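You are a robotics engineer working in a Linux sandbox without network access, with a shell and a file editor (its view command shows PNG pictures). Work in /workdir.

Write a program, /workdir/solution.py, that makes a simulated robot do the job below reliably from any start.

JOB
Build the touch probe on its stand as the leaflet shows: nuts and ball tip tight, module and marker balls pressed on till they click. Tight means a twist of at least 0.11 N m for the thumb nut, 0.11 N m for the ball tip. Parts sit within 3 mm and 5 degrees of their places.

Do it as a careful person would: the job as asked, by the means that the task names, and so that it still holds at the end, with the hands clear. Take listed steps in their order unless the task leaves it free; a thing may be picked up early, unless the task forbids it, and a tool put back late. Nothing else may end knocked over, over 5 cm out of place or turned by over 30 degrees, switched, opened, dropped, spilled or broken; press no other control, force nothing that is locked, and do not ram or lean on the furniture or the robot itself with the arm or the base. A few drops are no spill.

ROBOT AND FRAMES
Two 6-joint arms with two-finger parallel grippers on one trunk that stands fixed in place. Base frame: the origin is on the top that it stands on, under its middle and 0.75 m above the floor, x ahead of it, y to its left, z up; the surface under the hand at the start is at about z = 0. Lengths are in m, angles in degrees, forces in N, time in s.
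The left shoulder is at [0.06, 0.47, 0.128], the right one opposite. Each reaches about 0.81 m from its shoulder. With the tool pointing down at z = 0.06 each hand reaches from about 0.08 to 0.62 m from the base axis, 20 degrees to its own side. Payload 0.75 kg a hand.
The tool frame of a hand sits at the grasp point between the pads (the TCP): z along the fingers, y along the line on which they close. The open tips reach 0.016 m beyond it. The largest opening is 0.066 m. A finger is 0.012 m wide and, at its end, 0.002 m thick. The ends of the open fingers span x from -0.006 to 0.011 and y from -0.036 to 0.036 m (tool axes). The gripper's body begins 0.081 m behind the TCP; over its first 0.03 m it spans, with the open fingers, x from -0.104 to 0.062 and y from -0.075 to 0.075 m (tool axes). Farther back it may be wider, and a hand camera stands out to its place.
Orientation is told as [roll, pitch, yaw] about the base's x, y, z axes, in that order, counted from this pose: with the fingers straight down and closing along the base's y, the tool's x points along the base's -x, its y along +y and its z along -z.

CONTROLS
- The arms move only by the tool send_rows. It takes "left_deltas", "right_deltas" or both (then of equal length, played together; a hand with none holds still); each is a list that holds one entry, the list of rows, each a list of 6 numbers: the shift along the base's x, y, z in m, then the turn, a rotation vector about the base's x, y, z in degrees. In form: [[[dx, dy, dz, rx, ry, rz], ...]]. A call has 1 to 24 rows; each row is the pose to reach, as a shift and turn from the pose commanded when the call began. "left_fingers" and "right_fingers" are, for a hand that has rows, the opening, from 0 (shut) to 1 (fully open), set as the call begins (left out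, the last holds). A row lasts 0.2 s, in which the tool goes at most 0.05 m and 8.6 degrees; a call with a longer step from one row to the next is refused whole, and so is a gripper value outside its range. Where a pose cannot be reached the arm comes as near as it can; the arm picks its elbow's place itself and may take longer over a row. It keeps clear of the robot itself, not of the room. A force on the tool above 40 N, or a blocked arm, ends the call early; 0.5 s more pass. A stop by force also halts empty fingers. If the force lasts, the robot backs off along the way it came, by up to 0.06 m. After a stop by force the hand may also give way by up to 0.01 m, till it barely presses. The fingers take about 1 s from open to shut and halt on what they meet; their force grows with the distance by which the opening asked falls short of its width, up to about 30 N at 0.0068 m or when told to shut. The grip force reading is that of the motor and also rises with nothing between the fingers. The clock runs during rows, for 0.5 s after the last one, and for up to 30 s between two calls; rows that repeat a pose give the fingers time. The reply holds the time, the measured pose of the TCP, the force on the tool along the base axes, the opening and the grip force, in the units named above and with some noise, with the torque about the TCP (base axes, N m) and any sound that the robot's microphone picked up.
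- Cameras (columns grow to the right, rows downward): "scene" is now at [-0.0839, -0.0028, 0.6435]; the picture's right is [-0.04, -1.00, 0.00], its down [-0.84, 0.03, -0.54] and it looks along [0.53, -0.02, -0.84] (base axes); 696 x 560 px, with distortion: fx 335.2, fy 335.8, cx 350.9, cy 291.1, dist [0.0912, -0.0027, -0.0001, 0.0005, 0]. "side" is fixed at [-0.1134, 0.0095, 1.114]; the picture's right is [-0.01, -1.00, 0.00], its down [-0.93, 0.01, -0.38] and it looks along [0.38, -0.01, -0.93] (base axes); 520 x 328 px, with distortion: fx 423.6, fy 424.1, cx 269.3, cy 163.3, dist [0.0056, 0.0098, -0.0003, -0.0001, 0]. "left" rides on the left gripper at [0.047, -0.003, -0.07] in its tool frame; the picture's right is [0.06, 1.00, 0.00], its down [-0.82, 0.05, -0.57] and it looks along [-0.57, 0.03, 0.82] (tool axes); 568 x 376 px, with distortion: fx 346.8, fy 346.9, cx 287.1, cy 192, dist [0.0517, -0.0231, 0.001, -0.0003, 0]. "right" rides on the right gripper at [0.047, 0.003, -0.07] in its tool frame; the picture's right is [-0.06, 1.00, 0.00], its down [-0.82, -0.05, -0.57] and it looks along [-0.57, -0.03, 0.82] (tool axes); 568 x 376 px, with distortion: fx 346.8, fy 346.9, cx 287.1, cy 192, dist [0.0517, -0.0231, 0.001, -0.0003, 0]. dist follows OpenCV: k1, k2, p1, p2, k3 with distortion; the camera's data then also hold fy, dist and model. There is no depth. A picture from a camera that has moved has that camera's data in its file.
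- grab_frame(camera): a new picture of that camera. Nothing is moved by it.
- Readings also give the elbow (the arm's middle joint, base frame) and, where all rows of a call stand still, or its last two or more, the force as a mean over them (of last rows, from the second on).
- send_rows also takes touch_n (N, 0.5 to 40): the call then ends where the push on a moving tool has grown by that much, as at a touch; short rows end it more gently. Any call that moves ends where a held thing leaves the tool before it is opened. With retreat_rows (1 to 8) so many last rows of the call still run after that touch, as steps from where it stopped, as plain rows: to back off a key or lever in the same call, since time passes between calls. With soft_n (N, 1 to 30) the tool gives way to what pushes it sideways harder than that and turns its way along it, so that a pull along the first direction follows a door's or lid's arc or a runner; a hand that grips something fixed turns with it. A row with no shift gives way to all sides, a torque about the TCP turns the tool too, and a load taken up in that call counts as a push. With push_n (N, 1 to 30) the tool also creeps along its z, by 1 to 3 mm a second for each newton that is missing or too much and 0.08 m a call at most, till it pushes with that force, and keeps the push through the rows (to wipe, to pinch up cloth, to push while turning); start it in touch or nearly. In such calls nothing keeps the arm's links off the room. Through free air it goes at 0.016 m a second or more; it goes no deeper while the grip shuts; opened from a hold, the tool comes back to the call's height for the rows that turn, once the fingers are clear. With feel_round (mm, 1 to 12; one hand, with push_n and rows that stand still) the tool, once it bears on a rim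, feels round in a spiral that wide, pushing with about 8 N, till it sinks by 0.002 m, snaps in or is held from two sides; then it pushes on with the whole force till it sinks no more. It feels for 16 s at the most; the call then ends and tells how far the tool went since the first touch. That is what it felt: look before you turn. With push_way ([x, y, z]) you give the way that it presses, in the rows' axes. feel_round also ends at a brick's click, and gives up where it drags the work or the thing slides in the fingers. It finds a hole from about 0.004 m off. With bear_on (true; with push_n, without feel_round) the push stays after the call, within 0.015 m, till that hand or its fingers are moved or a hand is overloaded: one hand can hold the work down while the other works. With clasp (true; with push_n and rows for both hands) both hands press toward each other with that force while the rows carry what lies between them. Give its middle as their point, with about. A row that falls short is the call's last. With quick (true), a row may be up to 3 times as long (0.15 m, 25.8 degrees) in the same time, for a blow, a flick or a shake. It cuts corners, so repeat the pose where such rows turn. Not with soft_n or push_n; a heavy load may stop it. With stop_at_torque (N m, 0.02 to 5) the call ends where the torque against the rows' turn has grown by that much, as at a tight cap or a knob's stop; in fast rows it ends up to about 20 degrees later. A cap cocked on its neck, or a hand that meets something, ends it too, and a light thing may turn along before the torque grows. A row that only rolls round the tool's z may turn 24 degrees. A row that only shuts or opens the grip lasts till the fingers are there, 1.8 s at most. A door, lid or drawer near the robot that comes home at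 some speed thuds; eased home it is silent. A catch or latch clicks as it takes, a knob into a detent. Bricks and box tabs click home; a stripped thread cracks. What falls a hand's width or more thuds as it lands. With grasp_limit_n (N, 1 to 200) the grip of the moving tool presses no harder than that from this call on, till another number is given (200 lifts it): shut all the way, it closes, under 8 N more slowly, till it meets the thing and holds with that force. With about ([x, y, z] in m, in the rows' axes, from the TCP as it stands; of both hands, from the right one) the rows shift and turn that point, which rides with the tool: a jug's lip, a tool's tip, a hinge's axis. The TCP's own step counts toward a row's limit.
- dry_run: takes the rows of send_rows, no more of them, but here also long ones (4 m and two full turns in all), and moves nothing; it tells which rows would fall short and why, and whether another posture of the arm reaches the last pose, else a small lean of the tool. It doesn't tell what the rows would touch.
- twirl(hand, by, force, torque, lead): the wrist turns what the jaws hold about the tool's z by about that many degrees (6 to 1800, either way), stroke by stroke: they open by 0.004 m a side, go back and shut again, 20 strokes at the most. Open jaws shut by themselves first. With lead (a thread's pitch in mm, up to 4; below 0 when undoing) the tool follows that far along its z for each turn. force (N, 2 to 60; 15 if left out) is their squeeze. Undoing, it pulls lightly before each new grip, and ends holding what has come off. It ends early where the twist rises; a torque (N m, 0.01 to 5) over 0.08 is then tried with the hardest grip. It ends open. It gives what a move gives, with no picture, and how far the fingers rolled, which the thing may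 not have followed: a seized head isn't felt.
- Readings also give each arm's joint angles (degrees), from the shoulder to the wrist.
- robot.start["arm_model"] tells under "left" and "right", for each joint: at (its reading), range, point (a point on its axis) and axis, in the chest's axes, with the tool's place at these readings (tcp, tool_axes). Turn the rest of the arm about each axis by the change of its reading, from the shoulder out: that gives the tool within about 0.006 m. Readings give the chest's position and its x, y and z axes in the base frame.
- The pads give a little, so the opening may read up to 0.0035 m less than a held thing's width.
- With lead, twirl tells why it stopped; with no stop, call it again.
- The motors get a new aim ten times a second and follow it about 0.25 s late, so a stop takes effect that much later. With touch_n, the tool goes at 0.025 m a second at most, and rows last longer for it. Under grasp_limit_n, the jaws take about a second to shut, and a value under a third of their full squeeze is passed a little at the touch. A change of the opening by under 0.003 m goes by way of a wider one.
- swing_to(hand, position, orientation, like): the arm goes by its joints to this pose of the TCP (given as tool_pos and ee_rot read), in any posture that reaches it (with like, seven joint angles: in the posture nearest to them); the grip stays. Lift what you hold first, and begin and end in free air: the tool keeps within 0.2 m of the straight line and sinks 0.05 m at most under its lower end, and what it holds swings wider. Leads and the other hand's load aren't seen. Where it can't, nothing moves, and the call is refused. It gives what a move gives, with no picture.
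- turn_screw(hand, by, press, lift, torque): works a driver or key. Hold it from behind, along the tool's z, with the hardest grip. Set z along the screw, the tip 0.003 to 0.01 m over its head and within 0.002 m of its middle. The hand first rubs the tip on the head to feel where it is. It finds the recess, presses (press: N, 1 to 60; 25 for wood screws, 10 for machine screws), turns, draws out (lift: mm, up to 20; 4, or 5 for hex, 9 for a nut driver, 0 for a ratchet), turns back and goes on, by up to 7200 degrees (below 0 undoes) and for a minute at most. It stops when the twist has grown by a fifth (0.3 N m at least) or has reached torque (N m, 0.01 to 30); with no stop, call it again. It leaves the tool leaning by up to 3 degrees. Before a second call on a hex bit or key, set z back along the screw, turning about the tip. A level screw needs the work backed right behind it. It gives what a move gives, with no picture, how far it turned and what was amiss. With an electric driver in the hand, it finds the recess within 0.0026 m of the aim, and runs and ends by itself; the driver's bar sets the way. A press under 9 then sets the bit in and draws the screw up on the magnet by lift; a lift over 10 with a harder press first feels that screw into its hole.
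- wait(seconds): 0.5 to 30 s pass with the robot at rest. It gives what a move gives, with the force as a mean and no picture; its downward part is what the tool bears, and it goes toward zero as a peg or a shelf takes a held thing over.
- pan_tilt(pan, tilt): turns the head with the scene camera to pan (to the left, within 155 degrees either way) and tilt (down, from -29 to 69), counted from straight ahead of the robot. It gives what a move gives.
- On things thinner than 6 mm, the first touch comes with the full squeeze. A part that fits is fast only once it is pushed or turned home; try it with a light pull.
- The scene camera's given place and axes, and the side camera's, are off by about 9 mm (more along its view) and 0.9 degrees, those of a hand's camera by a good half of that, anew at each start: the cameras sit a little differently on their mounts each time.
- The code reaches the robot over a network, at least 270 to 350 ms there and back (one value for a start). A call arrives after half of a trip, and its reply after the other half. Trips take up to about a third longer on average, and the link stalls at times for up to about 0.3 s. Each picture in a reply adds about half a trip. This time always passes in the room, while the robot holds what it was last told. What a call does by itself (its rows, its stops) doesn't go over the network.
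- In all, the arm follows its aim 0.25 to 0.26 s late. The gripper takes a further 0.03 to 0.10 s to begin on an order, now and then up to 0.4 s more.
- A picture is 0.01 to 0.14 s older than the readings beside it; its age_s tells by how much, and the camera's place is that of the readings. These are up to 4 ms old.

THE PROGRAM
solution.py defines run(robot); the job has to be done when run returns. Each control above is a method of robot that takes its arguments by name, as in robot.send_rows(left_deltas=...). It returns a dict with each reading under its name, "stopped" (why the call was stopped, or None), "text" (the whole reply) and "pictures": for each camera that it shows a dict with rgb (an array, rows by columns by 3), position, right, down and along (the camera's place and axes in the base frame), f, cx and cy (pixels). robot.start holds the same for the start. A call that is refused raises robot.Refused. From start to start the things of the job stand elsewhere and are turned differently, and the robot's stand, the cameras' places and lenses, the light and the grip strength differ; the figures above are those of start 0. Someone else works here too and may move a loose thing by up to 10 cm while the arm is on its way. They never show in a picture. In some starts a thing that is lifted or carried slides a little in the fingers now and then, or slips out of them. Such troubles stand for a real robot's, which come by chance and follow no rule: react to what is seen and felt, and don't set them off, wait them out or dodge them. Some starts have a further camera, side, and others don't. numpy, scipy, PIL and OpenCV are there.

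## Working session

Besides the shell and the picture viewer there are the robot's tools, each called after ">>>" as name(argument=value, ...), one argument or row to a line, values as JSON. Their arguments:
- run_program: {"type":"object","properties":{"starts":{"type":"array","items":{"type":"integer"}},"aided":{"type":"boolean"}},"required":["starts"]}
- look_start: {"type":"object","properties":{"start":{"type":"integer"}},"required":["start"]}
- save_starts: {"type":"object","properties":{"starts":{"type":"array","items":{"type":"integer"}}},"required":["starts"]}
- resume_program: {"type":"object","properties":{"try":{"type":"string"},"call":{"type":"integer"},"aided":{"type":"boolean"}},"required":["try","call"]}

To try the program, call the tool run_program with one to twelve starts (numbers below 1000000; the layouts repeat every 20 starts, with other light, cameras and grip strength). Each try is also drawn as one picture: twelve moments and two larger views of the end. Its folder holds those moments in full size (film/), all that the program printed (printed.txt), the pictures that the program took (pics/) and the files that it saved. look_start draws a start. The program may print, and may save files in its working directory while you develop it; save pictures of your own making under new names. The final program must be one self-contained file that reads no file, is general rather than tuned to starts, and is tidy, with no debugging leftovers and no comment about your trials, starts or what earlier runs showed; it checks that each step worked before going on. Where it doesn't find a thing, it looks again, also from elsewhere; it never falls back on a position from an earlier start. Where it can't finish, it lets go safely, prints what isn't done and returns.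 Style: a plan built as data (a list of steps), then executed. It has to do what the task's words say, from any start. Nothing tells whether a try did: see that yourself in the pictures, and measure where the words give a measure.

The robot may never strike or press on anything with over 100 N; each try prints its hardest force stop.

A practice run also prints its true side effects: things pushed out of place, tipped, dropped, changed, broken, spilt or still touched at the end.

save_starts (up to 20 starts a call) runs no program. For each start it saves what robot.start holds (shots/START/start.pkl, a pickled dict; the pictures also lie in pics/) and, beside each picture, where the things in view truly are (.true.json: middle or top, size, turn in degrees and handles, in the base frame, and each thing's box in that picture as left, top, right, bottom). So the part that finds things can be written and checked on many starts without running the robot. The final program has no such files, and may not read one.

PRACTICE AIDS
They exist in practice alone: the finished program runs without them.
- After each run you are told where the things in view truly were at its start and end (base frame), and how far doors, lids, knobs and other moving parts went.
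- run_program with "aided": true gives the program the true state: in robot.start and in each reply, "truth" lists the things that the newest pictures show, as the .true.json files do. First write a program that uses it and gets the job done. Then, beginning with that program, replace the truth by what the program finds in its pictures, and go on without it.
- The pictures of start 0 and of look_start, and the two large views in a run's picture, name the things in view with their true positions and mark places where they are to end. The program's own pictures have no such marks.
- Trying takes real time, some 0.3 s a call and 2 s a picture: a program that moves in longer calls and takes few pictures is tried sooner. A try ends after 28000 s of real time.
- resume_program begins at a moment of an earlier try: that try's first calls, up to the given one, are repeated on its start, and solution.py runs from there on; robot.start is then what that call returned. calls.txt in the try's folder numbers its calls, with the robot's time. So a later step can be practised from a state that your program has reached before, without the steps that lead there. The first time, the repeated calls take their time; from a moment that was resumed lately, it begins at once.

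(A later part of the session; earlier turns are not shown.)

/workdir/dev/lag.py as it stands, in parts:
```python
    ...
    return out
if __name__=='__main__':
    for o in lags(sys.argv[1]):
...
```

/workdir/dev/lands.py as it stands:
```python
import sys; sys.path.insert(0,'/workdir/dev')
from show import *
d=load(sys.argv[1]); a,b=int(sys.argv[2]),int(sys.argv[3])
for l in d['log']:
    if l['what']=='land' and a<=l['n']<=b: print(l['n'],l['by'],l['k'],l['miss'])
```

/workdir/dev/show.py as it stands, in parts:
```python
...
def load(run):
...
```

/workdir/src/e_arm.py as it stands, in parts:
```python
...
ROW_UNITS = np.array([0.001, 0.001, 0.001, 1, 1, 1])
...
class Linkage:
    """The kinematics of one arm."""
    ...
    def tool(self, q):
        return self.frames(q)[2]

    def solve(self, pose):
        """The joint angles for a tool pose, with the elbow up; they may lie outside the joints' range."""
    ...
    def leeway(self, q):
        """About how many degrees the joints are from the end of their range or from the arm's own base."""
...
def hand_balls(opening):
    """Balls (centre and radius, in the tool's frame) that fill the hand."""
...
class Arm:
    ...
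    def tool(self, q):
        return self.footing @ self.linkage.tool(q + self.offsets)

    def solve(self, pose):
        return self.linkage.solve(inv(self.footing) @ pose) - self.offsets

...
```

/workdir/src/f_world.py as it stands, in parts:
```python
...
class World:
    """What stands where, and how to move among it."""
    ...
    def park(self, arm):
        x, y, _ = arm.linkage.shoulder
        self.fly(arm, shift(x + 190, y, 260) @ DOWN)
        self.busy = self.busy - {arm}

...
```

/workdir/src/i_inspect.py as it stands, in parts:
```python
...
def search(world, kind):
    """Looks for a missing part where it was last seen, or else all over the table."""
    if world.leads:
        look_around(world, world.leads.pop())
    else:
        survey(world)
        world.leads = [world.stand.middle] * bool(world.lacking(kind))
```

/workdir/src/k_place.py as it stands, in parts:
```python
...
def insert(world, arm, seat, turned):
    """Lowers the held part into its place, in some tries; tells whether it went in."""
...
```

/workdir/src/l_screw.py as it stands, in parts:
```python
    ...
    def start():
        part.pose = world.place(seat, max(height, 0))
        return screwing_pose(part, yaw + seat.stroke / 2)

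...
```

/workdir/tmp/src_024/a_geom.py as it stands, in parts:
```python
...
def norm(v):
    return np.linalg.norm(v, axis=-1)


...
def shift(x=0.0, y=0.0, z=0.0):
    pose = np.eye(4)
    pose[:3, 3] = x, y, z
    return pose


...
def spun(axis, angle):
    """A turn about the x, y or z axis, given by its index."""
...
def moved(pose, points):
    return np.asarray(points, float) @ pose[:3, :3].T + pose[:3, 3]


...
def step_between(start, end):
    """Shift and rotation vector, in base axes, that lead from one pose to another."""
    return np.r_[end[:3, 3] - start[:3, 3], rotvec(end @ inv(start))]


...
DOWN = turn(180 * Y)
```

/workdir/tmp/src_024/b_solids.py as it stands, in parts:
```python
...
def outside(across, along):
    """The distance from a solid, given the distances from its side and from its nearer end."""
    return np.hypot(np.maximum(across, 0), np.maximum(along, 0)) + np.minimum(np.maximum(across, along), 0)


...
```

```bash
cd /workdir && python - <<'E'
import sys; sys.path.insert(0,'dev')
from show import *
import collections,re
d=load('027_start85')
for l in d['log']:
    if l['what']=='call' and l['n'] in (453,455,456,457,458,459): print(l['n'],[x[:330] for x in l['r']['text'].split('\n') if len(x)>75 and not x.startswith(('chest'))], (np.array(l['k']['right_deltas'][0])[-1]*[1000,1000,1000,1,1,1]).round(1))
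E
python dev/lands.py 027_start85 450 459
```

```text
453 ["right hand out of reach, approached as far as the arm can: row 1 (row 1: the arm would meet the robot's body; short by 0.007 m and 1.0 degrees)"] [-11.5   5.7 -25.1   0.3   0.1   0.1]
455 ["right hand out of reach, approached as far as the arm can: row 1 (row 1: the arm would meet the robot's body; short by 0.024 m and 0.0 degrees)"] [-19.1   5.1 -50.7   0.    1.7   0.1]
456 ["right hand out of reach, approached as far as the arm can: row 1 (row 1: the arm would meet the robot's body; short by 0.021 m and 2.0 degrees)"] [-17.6   3.1 -35.7  -0.1   3.9   0.7]
457 ["right hand out of reach, approached as far as the arm can: row 1 (row 1: the arm would meet the robot's body; short by 0.012 m and 1.0 degrees)"] [ -9.4   3.1 -29.4   0.    1.6   0.6]
458 ["right hand out of reach, approached as far as the arm can: row 1 (row 1: the arm would meet the robot's body; short by 0.011 m and 1.0 degrees)"] [ -9.2   2.9 -29.3  -0.    1.6   0.5]
459 [] [0. 0. 0. 0. 0. 0.]
451 pick_up 1 [-0.7  -0.38 -0.16]
453 pick_up 2 [ 7.37 -3.91 21.65]
455 <genexpr> 3 [ 4.79 -2.84 29.48]
456 <genexpr> 4 [ 4.28 -2.74 28.68]
457 <genexpr> 5 [ 4.08 -2.74 28.58]
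458 <genexpr> 6 [ 3.97 -2.76 28.48]
```

```bash
cd /workdir && cat > dev/m_x.py <<'E'
def main(robot):
    import re
    w=World(robot); a=w.arms[1]; w.park(a); res=[]
    sh=a.linkage.shoulder; start=a.linkage.tool(a.aim)
    for b in (0,40):
      for z in ((10,45,90,160) if b==0 else (20,)):
        for lean in ((-15,0,15,30) if b==0 else (0,20)):
          for roll in range(-150,151,30):
            def P(r): return shift(*sh[:2])@spun(2,b)@shift(r,0,z)@spun(1,lean)@spun(2,roll)@DOWN
            rows=[(step_between(start,P(r))*ROW_UNITS).tolist() for r in (300,90)]
            try: r=robot.dry_run(right_deltas=[rows]); t=r['text']
            except robot.Refused as e: t='REF '+str(e)
            res.append((b,z,lean,roll,t))
    pickle.dump((res,dict(a.linkage.__dict__)),open('dry.pkl','wb')); print(res[0],res[20])
E
python build.py dev/m_x.py; cat build.py
```

```text
2012 lines
"""python build.py            -> final program
   python build.py dev/x.py   -> program with development hooks and the main() of that file"""
import sys,glob,re
files=sorted(glob.glob('/workdir/src/*.py'))
text=open(files[0]).read().rstrip()+'\n'
for f in files[1:]: text+='\n\n'+re.sub(r'^from [a-z]_\w+ import \*\n','',open(f).read(),flags=re.M).strip()+'\n'
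if sys.argv[1:]:
    text=text.replace('def run(robot):','def main(robot):')+open('/workdir/dev/hooks.py').read()
    for f in sys.argv[1:]: text+='\n'+open(f).read()
open('/workdir/solution.py','w').write(text); compile(text,'solution.py','exec'); print(len(text.split('\n')),'lines')
```

>>> run_program(
  starts=[0],
  aided=true,
)

```text
start 0: the program ran to its end; ended at 68 s after 200 calls; force stops 0; side effects: none; picture: runs/028_start0/film.png
truly, at the start (base frame, m): sensor ring middle [0.361, 0.393, 0.014], turned 42.0 degrees; load cell middle [0.157, -0.05, 0.007], turned 175.0 degrees; load cell middle [0.304, -0.153, 0.007], turned -30.0 degrees; load cell middle [0.232, -0.383, 0.015], turned -109.0 degrees; tool plate middle [0.385, 0.216, 0.054], turned 26.0 degrees; spring bush middle [0.153, -0.199, 0.005], turned -177.0 degrees; spring bush middle [0.23, -0.341, 0.013], turned 76.0 degrees; spring bush middle [0.432, -0.162, 0.005], turned -141.0 degrees; probe stem middle [0.411, -0.445, 0.036], turned 119.0 degrees; marker star middle [0.191, 0.218, 0.015], turned 157.0 degrees; amplifier module middle [0.245, 0.436, 0.02], turned -174.0 degrees; thumb nut middle [0.441, -0.107, 0.008], turned 146.0 degrees; thumb nut middle [0.436, -0.225, 0.016], turned 170.0 degrees; thumb nut middle [0.262, -0.125, 0.008], turned 28.0 degrees; ball tip middle [0.261, -0.456, 0.032], turned 66.0 degrees; marker ball middle [0.199, -0.25, 0.02], turned 104.0 degrees
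truly, at the end (base frame, m): sensor ring middle [0.361, 0.393, 0.014], turned 42.0 degrees; load cell middle [0.157, -0.05, 0.007], turned 175.0 degrees; load cell middle [0.304, -0.153, 0.007], turned -30.0 degrees; load cell middle [0.232, -0.383, 0.015], turned -109.0 degrees; tool plate middle [0.385, 0.216, 0.054], turned 26.0 degrees; spring bush middle [0.153, -0.199, 0.005], turned -177.0 degrees; spring bush middle [0.23, -0.341, 0.013], turned 76.0 degrees; spring bush middle [0.432, -0.162, 0.005], turned -141.0 degrees; probe stem middle [0.411, -0.445, 0.036], turned 119.0 degrees; marker star middle [0.191, 0.218, 0.015], turned 157.0 degrees; amplifier module middle [0.245, 0.436, 0.02], turned -174.0 degrees; thumb nut middle [0.441, -0.107, 0.008], turned 146.0 degrees; thumb nut middle [0.436, -0.225, 0.016], turned 170.0 degrees; thumb nut middle [0.262, -0.125, 0.008], turned 28.0 degrees; ball tip middle [0.261, -0.456, 0.032], turned 66.0 degrees; marker ball middle [0.199, -0.25, 0.02], turned 104.0 degrees
(0, 10, -15, -150, "right hand would fall short: row 2 (row 2: the arm would meet the robot's body; short by 0.147 m and 0.0 degrees; no clear posture reaches the last pose from here)") (0, 10, 0, 120, "right hand would fall short: row 2 (row 2: the arm would meet the robot's body; short by 0.092 m and 0.0 degrees; no clear posture reaches the last pose from here)")
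real 70 calls 70
```

```bash
cd /workdir && cat > tmp/dry.py <<'E'
import sys; sys.path.insert(0,'dev')
from show import *
import re
res,ld=pickle.load(open('runs/028_start0/dry.pkl','rb'))
L=Linkage.__new__(Linkage); L.__dict__.update(ld); sh=L.shoulder
def P(b,z,lean,roll,r): return shift(*sh[:2])@spun(2,b)@shift(r,0,z)@spun(1,lean)@spun(2,roll)@DOWN
T={}
for b,z,lean,roll,t in res:
    m=re.search(r'row 2: ([^;]*); short by ([\d.]+) m',t)
    T.setdefault((b,z,lean),[]).append((roll,90+1000*float(m[2]) if m else np.nan))
if __name__=='__main__':
  print(set(re.sub(r'[\d.]+','',t) for *_,t in res))
  for k,v in T.items():
    r=np.nanmin([x for _,x in v]); mine=next(x for x in range(90,400) if L.leeway(L.solve(P(*k,0,x)))>=0)
    print(k,' '.join(f'{x:4.0f}' for _,x in v),'| mine',mine,'q at min',L.solve(P(*k,0,r))[[1,2,4]].round())
E
python tmp/dry.py
```

```text
{"right hand would fall short: row  (row : the arm would meet the robot's body; short by  m and  degrees; no clear posture reaches the last pose from here)", 'every row is in reach', 'right hand would fall short: row ,  (row : joint  at its end ( is at the shoulder); short by  m and  degrees; no clear posture reaches the last pose from here)'}
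(0, 10, -15)  237  203  211  208  186  191  191  206  211  208  232 | mine 240 q at min [-102.  151.   27.]
(0, 10, 0)  163  170  188  186  165  167  165  182  186  182  165 | mine 186 q at min [-97. 145.  42.]
(0, 10, 15)  147  156  159  159  151  125  149  158  159  157  150 | mine 137 q at min [-93. 143.  55.]
(0, 10, 30)  133  142  147  148  139  116  136  145  147  144  136 | mine 134 q at min [-81. 137.  64.]
(0, 45, -15)  176  182  186  187  176  150  175  186  186  185  178 | mine 222 q at min [-122.  152.   45.]
(0, 45, 0)  156  166  170  173  161  134  157  170  170  170  160 | mine 166 q at min [-112.  146.   56.]
(0, 45, 15)  144  152  156  157  145  125  144  155  157  154  146 | mine 135 q at min [-100.  140.   65.]
(0, 45, 30)  137  144  148  149  144  129  141  148  150  145  138 | mine 134 q at min [-86. 132.  74.]
(0, 90, -15)  140  147  155  157  145  123  141  153  155  150  141 | mine 182 q at min [-137.  147.   65.]
(0, 90, 0)  131  141  148  150  141  123  139  148  150  145  137 | mine 134 q at min [-122.  141.   71.]
(0, 90, 15)  133  140  147  149  142  126  140  146  148  145  137 | mine 135 q at min [-107.  134.   78.]
(0, 90, 30)  129  104  104  104  140  129  133  107  103  101  136 | mine 134 q at min [-99. 133.  86.]
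(0, 160, -15)  nan  nan  nan  nan  nan  nan  nan  nan  nan  nan  nan | mine 120 q at min [nan nan nan]
(0, 160, 0)  nan  nan  nan  nan  nan  nan  nan  nan  nan  nan  nan | mine 120 q at min [nan nan nan]
(0, 160, 15)  nan  nan  nan  nan  nan  nan  nan  nan  nan  nan  nan | mine 120 q at min [nan nan nan]
(0, 160, 30)  nan  nan  nan  nan  nan  nan  nan  nan  nan  nan  nan | mine 120 q at min [nan nan nan]
(40, 20, 0)  160  182  179  183  164  137  158  184  179  183  nan | mine 181 q at min [-106.  148.   48.]
(40, 20, 20)  139  163  159  163  145  120  139  161  160  162  nan | mine 134 q at min [-92. 141.  61.]/workdir/tmp/dry.py:14: RuntimeWarning: All-NaN axis encountered
  r=np.nanmin([x for _,x in v]); mine=next(x for x in range(90,400) if L.leeway(L.solve(P(*k,0,x)))>=0)
```

```bash
cd /workdir && cat > tmp/dry2.py <<'E'
import sys; sys.path.insert(0,'tmp')
from dry import *
H=hand_balls(30); data=[]
for (b,z,lean),v in T.items():
    for roll,r in v:
        if np.isfinite(r) and r>110: p=P(b,z,lean,roll,r); data.append(((b,z,lean,roll,r),moved(p,H[:,:3])-[*sh[:2],0]))
B=np.array([x for _,x in data]); R=norm(B[...,:2])
print(pickle.load(open('shots/0/start.pkl','rb'))['arm_model']['right']['range'])
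body=H[:,2]<-60
body[:len(H)-24]=False
def gap(x,cx=0): return (outside(norm(B[...,:2]-[cx,0])-x[0],B[...,2]-x[1])-H[:,3])[:,body]
for x in ((75,150),(75,170),(75,200)):
    g=gap(x).min(1); print(x,g.mean().round(1),g.std().round(1),np.percentile(g,[5,50,90,100]).round())
g=gap((75,170)); i=0
for k,v in T.items():
    s=[f'{g[j].min():3.0f}/{g[j].argmin():<2d}' for j,(kk,_) in enumerate(data) if kk[:3]==k]
    if s: print(k,' '.join(s))
print(H[body])
E
python tmp/dry2.py | head -22
```

```text
[[-175.0, 175.0], [-104.0, 70.0], [0.0, 0.0], [2.0, 178.0], [-175.0, 175.0], [-105.0, 126.0], [-175.0, 175.0]]
(75, 150) 27.5 20.0 [-8. 29. 53. 73.]
(75, 170) 23.6 21.5 [-16.  27.  53.  60.]
(75, 200) 21.4 22.8 [-18.  25.  53.  60.]
(0, 10, -15)  40/19  36/0   37/0   41/7   27/15  30/15  32/16  39/13  37/6   41/6   35/20
(0, 10, 0)  -5/19  26/0   37/0   42/7   21/15  21/15  21/16  38/13  35/6   38/6   -3/20
(0, 10, 15)  10/19  39/0   35/0   42/7   26/15  -2/15  24/16  41/13  35/6   40/6   13/20
(0, 10, 30)  31/19  53/0   53/0   59/7   36/15  11/15  33/16  56/13  53/6   55/6   34/20
(0, 45, -15) -17/19  15/0   12/0   20/7   17/15 -11/15  16/16  19/13  12/6   18/6  -16/20
(0, 45, 0) -11/19  22/0   19/0   29/7   17/15 -12/15  13/16  26/13  19/6   26/6   -7/20
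(0, 45, 15)   8/19  35/0   32/0   40/7   20/15  -2/15  19/16  38/13  33/6   37/6   10/20
(0, 45, 30)  36/19  55/0   54/0   60/7   41/15  24/15  38/16  59/13  56/6   56/6   37/20
(0, 90, -15) -12/19 -17/0  -18/0   -9/7  -13/15 -37/14 -17/16 -13/13 -18/6  -16/6  -12/20
(0, 90, 0)  12/19   6/0    6/0   12/7   -2/15 -22/15  -4/16  11/13   7/6    9/6   12/20
(0, 90, 15)  32/19  32/0   33/0   39/7   17/15  -1/15  16/16  37/13  34/6   36/6   33/20
(0, 90, 30)  53/19  38/15  25/15  31/16  58/20
(40, 20, 0)  -7/19  38/0   28/0   39/7   20/15  -9/15  14/16  40/13  28/6   39/6 
(40, 20, 20)  14/19  55/0   45/0   55/7   27/15   1/15  22/16  53/13  46/6   54/6 
[[  -7.  -60.  -97.   16.]
 [  -7.  -40.  -97.   16.]
 [  -7.  -20.  -97.   16.]
 [  -7.    0.  -97.   16.]
```

```bash
cd /workdir && cat > tmp/dry2.py <<'E'
import sys; sys.path.insert(0,'tmp')
from dry import *
data=[((b,z,lean,roll,r),shift(*-sh[:2])@P(b,z,lean,roll,r)) for (b,z,lean),v in T.items() for roll,r in v if np.isfinite(r) and r>110 and r<200]
def gap(x,p):
    pts=moved(p,[[0,s*x[0],x[1]] for s in(-1,1)]+[[0,s*x[2],x[3]] for s in(-1,1)])
    return norm(pts-np.minimum(pts[:,2:],x[4])*Z).min()-x[5]
r=least_squares(lambda x:[gap(x,p) for _,p in data],[38,0,60,-97,100,118],loss='soft_l1'); print(r.x,np.std(r.fun),np.percentile(r.fun,[0,5,50,95,100]))
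for x in (r.x,[38,0,55,-97,100,118],[38,0,55,-90,100,118]):
  g=np.array([gap(x,p) for _,p in data]); print(np.percentile(g,[0,5,50,90,100]))
for k,v in T.items():
    s=[f'{g[j]:3.0f}' for j,(kk,_) in enumerate(data) if kk[:3]==k]
    if s: print(k,' '.join(s))
E
python tmp/dry2.py | head -22
```

```text
[ 18.6  -26.63  38.77 -69.6   50.3  148.01] 6.690057630064867 [-17.57  -9.19  -0.07   8.96  31.31]
[-17.57  -9.19  -0.07   7.78  31.31]
[-14.47  -7.75   8.02  23.83  56.81]
[-17.47  -8.02   7.77  23.34  58.49]
(0, 10, -15)  26  58  31
(0, 10, 0)  26   7  15  23  28  53  28  19  13  19  28
(0, 10, 15)  15   8   4  11  19  13  17  10   4   9  18
(0, 10, 30)   3  -3  -4   3   9   4   6   0  -4  -1   6
(0, 45, -15)  19  -0  -7   4  19  24  18   3  -7   3  21
(0, 45, 0)  23   8   2  15  28  21  24  12   2  12  27
(0, 45, 15)  12   4   1   9  13  13  12   7   2   6  14
(0, 45, 30)   7  -1  -3   4  14  16  11   3  -1   0   8
(0, 90, -15)   6 -13 -17  -6   9  11   6  -9 -17 -11   6
(0, 90, 0)  -1  -8  -8   1   8  11   6  -1  -6  -4   5
(0, 90, 15)   1  -8  -8   1  10  14   8  -2  -7  -3   5
(0, 90, 30)  -1  10  16   3   6
(40, 20, 0)  23  20   6  20  27  24  21  21   6  20
(40, 20, 20)   8  15   5  15  13   8   8  13   6  14
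```

```bash
cd /workdir && cat > tmp/dry2.py <<'E'
import sys; sys.path.insert(0,'tmp')
from dry import *
from scipy.optimize import differential_evolution
data=[((b,z,lean,roll,r),shift(*-sh[:2])@P(b,z,lean,roll,r)) for (b,z,lean),v in T.items() for roll,r in v if np.isfinite(r) and r>110 and r<200]
H=hand_balls(66); B=np.array([moved(p,H[:,:3]) for _,p in data]); R=norm(B[...,:2])
def gap(x): return (np.hypot(np.maximum(R-x[0],0),np.maximum(np.maximum(B[...,2]-x[1],x[3]-B[...,2]),0))-x[2]-H[:,3]).min(1)
r=differential_evolution(lambda x:np.mean(np.abs(gap(x))),[(0,120),(0,150),(0,130),(-10,100)],seed=0,maxiter=60); g=gap(r.x); print(r.x,r.fun,np.percentile(g,[0,5,50,95,100]))
for k,v in T.items():
    s=[f'{g[j]:3.0f}' for j,(kk,_) in enumerate(data) if kk[:3]==k]
    if s: print(k,' '.join(s))
E
python tmp/dry2.py | head -22
```

```text
[117.    65.46  14.74  98.38] 3.2867876887144325 [-15.17  -6.09   0.    10.71  14.56]
(0, 10, -15)  -4  -3  -2
(0, 10, 0)  14  11  12  14 -14 -15 -14  12  12  12  15
(0, 10, 15)   7   0   1   1  -3  -5  -4   0   1   1   8
(0, 10, 30)   5  -4  -3  -2   5  -1   3  -4  -3  -3   7
(0, 45, -15)   2  -7  -6  -6   0   3  -1  -6  -6  -6   3
(0, 45, 0)  -2  -5  -5  -3  -1  -1  -3  -5  -5  -4   0
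(0, 45, 15)  -1  -0  -1  -1  -1  -3  -1  -1  -1  -0  -0
(0, 45, 30)   1  -4  -2  -2   1   7  -0  -2  -1  -3   1
(0, 90, -15)   0  -0  -1  -1   1   2  -0  -1  -1  -0   0
(0, 90, 0)   0   0   0   0   0   0   0   0   0   0   0
(0, 90, 15)   1   2   4   2   1   1   1   2   4   2   2
(0, 90, 30)   2   5   1   5   3
(40, 20, 0)   3   5   3   5  -4  -5  -5   6   3   6
(40, 20, 20)  -4   2  -1   2  -2   4  -6   1  -0   2
```

```bash
cd /workdir && sed -i 's/x\[3\]-B/x[1]-x[3]-B/; s/(-10,100)/(0,100)/' tmp/dry2.py && cat >> tmp/dry2.py <<'E'
for x in ([120,80,0,15],[110,70,10,0],[100,65,22,0]): g=gap(x); print(x,np.percentile(g,[0,5,50,95,100]))
E
python tmp/dry2.py | head -22
```

```text
[116.69  81.76   0.    37.9 ] 3.619397262637272 [-16.41  -6.69  -0.57   7.15  11.69]
(0, 10, -15)  -9 -11  -9
(0, 10, 0)   6  -5  12  10 -10 -16 -10   6  10   7   8
(0, 10, 15)   3  -5  -4  -4  -1  -7  -2  -5  -4  -4   6
(0, 10, 30)  -0  -7  -4  -3   2  -2  -1  -6  -4  -5   3
(0, 45, -15)   7  -5  -2  -1   2   2   2  -2  -2  -2   9
(0, 45, 0)   2  -6  -4  -0   5   2   1  -3  -4  -2   6
(0, 45, 15)   2  -6  -5  -3   0   2  -1  -5  -4  -4   3
(0, 45, 30)   1  -5  -4  -3   1   5  -1  -4  -3  -4   2
(0, 90, -15)   3  -3  -3  -1   2   2  -0  -3  -3  -2   3
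(0, 90, 0)  -2  -2  -2  -2  -0   1  -2  -2  -2  -2   2
(0, 90, 15)  -1  -0   2   1   1   2  -1   1   2   0   2
(0, 90, 30)   0   5   2   3   3
(40, 20, 0)   3   7   3   7  -5  -7  -7   8   3   8
(40, 20, 20)  -1   6  -0   4   3  -0  -3   2   1   5
[120, 80, 0, 15] [-15.    -7.56  -1.6    4.63   8.55]
[110, 70, 10, 0] [-14.43  -7.3   -0.46   6.95   9.91]
[100, 65, 22, 0] [-18.94 -11.86  -2.59   4.41   9.05]
```

```bash
cd /workdir && cat src/g_calibrate.py dev/ed.py dev/resume.py
```

```text
from f_world import *

# ---------------------------------------------------------------- calibration
# The arms' readings are off by some degrees, so each arm learns its errors from views of the stand.

LIKELY_ERRORS = np.repeat([2.0, 2.0, 4.0, 0.6, 1.5, 0.3], 3)
STAND_VIEWS = (  # distance, yaw from the arm's own direction, lean
    (330, 0, 0), (250, 0, 20), (230, 60, 0), (210, 130, 10), (230, 0, -20), (200, -60, 0), (230, -130, 10), (190, 0, 10))
FINGER_EDGES = np.array([[[6.7, 0.19, 15.9], [-0.2, -0.11, 14.9]], [[8.6, 2.31, 12.9], [14.67, 16.0, -17.65]],
                         [[-2.2, -0.02, 13.2], [-14.8, 3.52, -21.2]]])


def find_stand(world):
    """Finds the stand with the head camera, which is turned elsewhere if it doesn't show it."""
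    for head in (None, (0, 55), (25, 50), (-25, 50)):
        if head:
            world.robot.pan_tilt(pan=head[0], tilt=head[1])
        picture = Picture(world.robot.grab_frame(camera="scene")["pictures"]["scene"])
        guesses = itertools.product((200, 330, 460), (-195, -65, 65, 195), range(-40, 50, 10))
        best = matches(STAND, [shift(x, y) @ spun(2, yaw) for x, y, yaw in guesses], [picture], 70)[0]
        best = matches(STAND, [best.pose], [picture], 15)[0]
        if best.score > 0.4:
            world.stand = Thing(STAND, best.pose)
            world.parts = [world.stand]
            return True
    return False


def sight_stand(picture, stand, slack):
    """The stand's pose as a picture has it, searched within the slack, and the share of its edges that fits."""
    along, rolls = picture.pose[:3, 2], np.linspace(-1, 1, 7) * slack / 8
    poses = [about(stand.middle, np.r_[depth * along, roll * along]) @ stand.pose
             for roll in rolls for depth in (-slack / 4, 0, slack / 4)]
    fits = []
    for guess in matches(STAND, poses, [picture], slack)[:3]:
        for reach in (8, 4):
            motion, _, share = picture.fit([guess], doubts(15, 5), reach=reach)
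            guess.pose = motion @ guess.pose
        fits.append(guess.pose)
    turned = [Thing(STAND, pose @ spun(2, yaw)) for pose in fits for yaw in range(0, 360, 90)]
    fits = [(picture.fit([thing], doubts(5, 2), reach=2.5), thing) for thing in turned]
    (motion, _, share), thing = max(fits, key=lambda fit: fit[0][2])
    return motion @ thing.pose, share


def sight_fingers(arm, pictures):
    """The camera's mount as the fingers' edges tell it, from the mean of some pictures."""
    mean = copy(pictures[0])
    mean.smooth, mean.pose = np.mean([picture.smooth for picture in pictures], 0), arm.mount
    mean.clear = np.ones_like(mean.clear)
    edges = [line_points(*((edge + arm.opening / 2 * Y) * [1, side, 1])) for edge in FINGER_EDGES for side in (-1, 1)]
    fingers = Thing(Kind("fingers", Shape([Ball(DARK, 0.1, 0)], edges)), np.eye(4))
    motion, _, share = mean.fit([fingers], doubts(3, 0.15), reach=14, pivot=mean.eye)
    return inv(motion) @ arm.mount if share > 0.6 else None


def adjust(world, sightings, mounts):
    """Sets the arms' errors and the stand's pose so that they agree with all that was seen."""
    first = world.stand.pose

    def misses(values):
        world.stand.pose = shift(*values[:2]) @ first @ spun(2, values[2])
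        for arm, errors in zip(world.arms, values[3:].reshape(2, -1)):
            arm.set_errors(errors * LIKELY_ERRORS)
        lifted = shift(z=50)
        seen = [step_between(world.stand.pose @ lifted, arm.tool(q) @ arm.mount @ pose @ lifted)
                for arm, q, pose in sightings]
        seen += [step_between(inv(mount), inv(arm.mount)) * [3, 3, 3, 1, 1, 1] for arm, mount in mounts.items()]
        return np.r_[(np.array(seen) / np.repeat([0.3, 0.12], 3)).ravel(), values[3:]]

    rough = least_squares(misses, np.zeros(39), max_nfev=8).x
    return misses(least_squares(misses, rough, loss="soft_l1", f_scale=1.5, max_nfev=12).x)


def calibrate(world):
    """Learns each arm's errors; tells whether both arms saw the stand well enough."""
    sightings, mounts = [], {}
    for arm in world.arms:
        pictures, count = [], 0
        for distance, yaw, lean in STAND_VIEWS:
            target = world.stand.pose[:3, 3] + 30 * Z
            yaw += bearing(target - arm.linkage.shoulder)
            pose = world.viewpoint(arm, target, distance if count else 330, yaw, lean)
            if pose is None:
                continue
            pictures.append(world.look_from(arm, pose))
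            seen, share = sight_stand(pictures[-1], world.stand, (70, 30, 30, 16)[min(count, 3)])
            quarter = 90 * round(rotvec(inv(world.stand.pose) @ seen)[2] / 90)
            if not sightings:
                world.stand.pose, quarter = world.stand.pose @ spun(2, quarter), 0
            if share > 0.5 and not quarter:
                count += 1
                sightings.append((arm, arm.q, inv(pictures[-1].pose) @ seen))
                adjust(world, sightings, mounts)
        mount = sight_fingers(arm, pictures)
        if mount is not None:
            mounts[arm] = mount
        if count < 4:
            return False
    adjust(world, sightings, mounts)
    return True
def sub(f,*pairs):
    f='/workdir/src/'+f if '/' not in f else f; s=open(f).read()
    for a,b in zip(pairs[::2],pairs[1::2]):
        if isinstance(a,tuple):
            assert s.count(a[0])==1,(s.count(a[0]),a[0]); i=s.index(a[0]); j=s.index(a[1],i+1) if a[1] else len(s); s=s[:i]+b+s[j:]
        else:
            assert s.count(a)==1,(s.count(a),a); s=s.replace(a,b)
    open(f,'w').write(s)
"""python dev/resume.py RUN N|end [dev/m_x.py] : builds a solution that goes on from that step's snapshot"""
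import sys,pickle,base64,zlib,subprocess,numpy as np
d=pickle.load(open(f'/workdir/runs/{sys.argv[1]}/data.pkl','rb'))
steps=[l for l in d['log'] if l['what']=='step']
if sys.argv[2]=='end': s=dict(world=d['world'],i=steps[-1]['i'],n=max(l['n'] or 0 for l in d['log']))
else: s=[l for l in steps if l['n']<=int(sys.argv[2])][-1]
start=dict(d['start0'] if 'start0' in d else d['start'])
start['pictures']={k:dict(v,rgb=np.zeros((4,4,3),np.uint8)) for k,v in pickle.load(open('/workdir/shots/0/start.pkl','rb'))['pictures'].items()}
blob=base64.b64encode(zlib.compress(pickle.dumps((s,start)))).decode()
open('/workdir/tmp/m_resume.py','w').write(f'''
import base64,zlib
def go_on(w,i): carry_out(w,PLAN[i:])
def main(robot):
    s,start=pickle.loads(zlib.decompress(base64.b64decode("{blob}")))
    STATE['n']=s['n']; STATE['start']=start
    go_on(restore(robot,s['world'],start),s['i'])
''')
subprocess.run(['python','/workdir/build.py','/workdir/tmp/m_resume.py',*sys.argv[3:]]); print('resume at call',s['n'],'step',s['i'])
```

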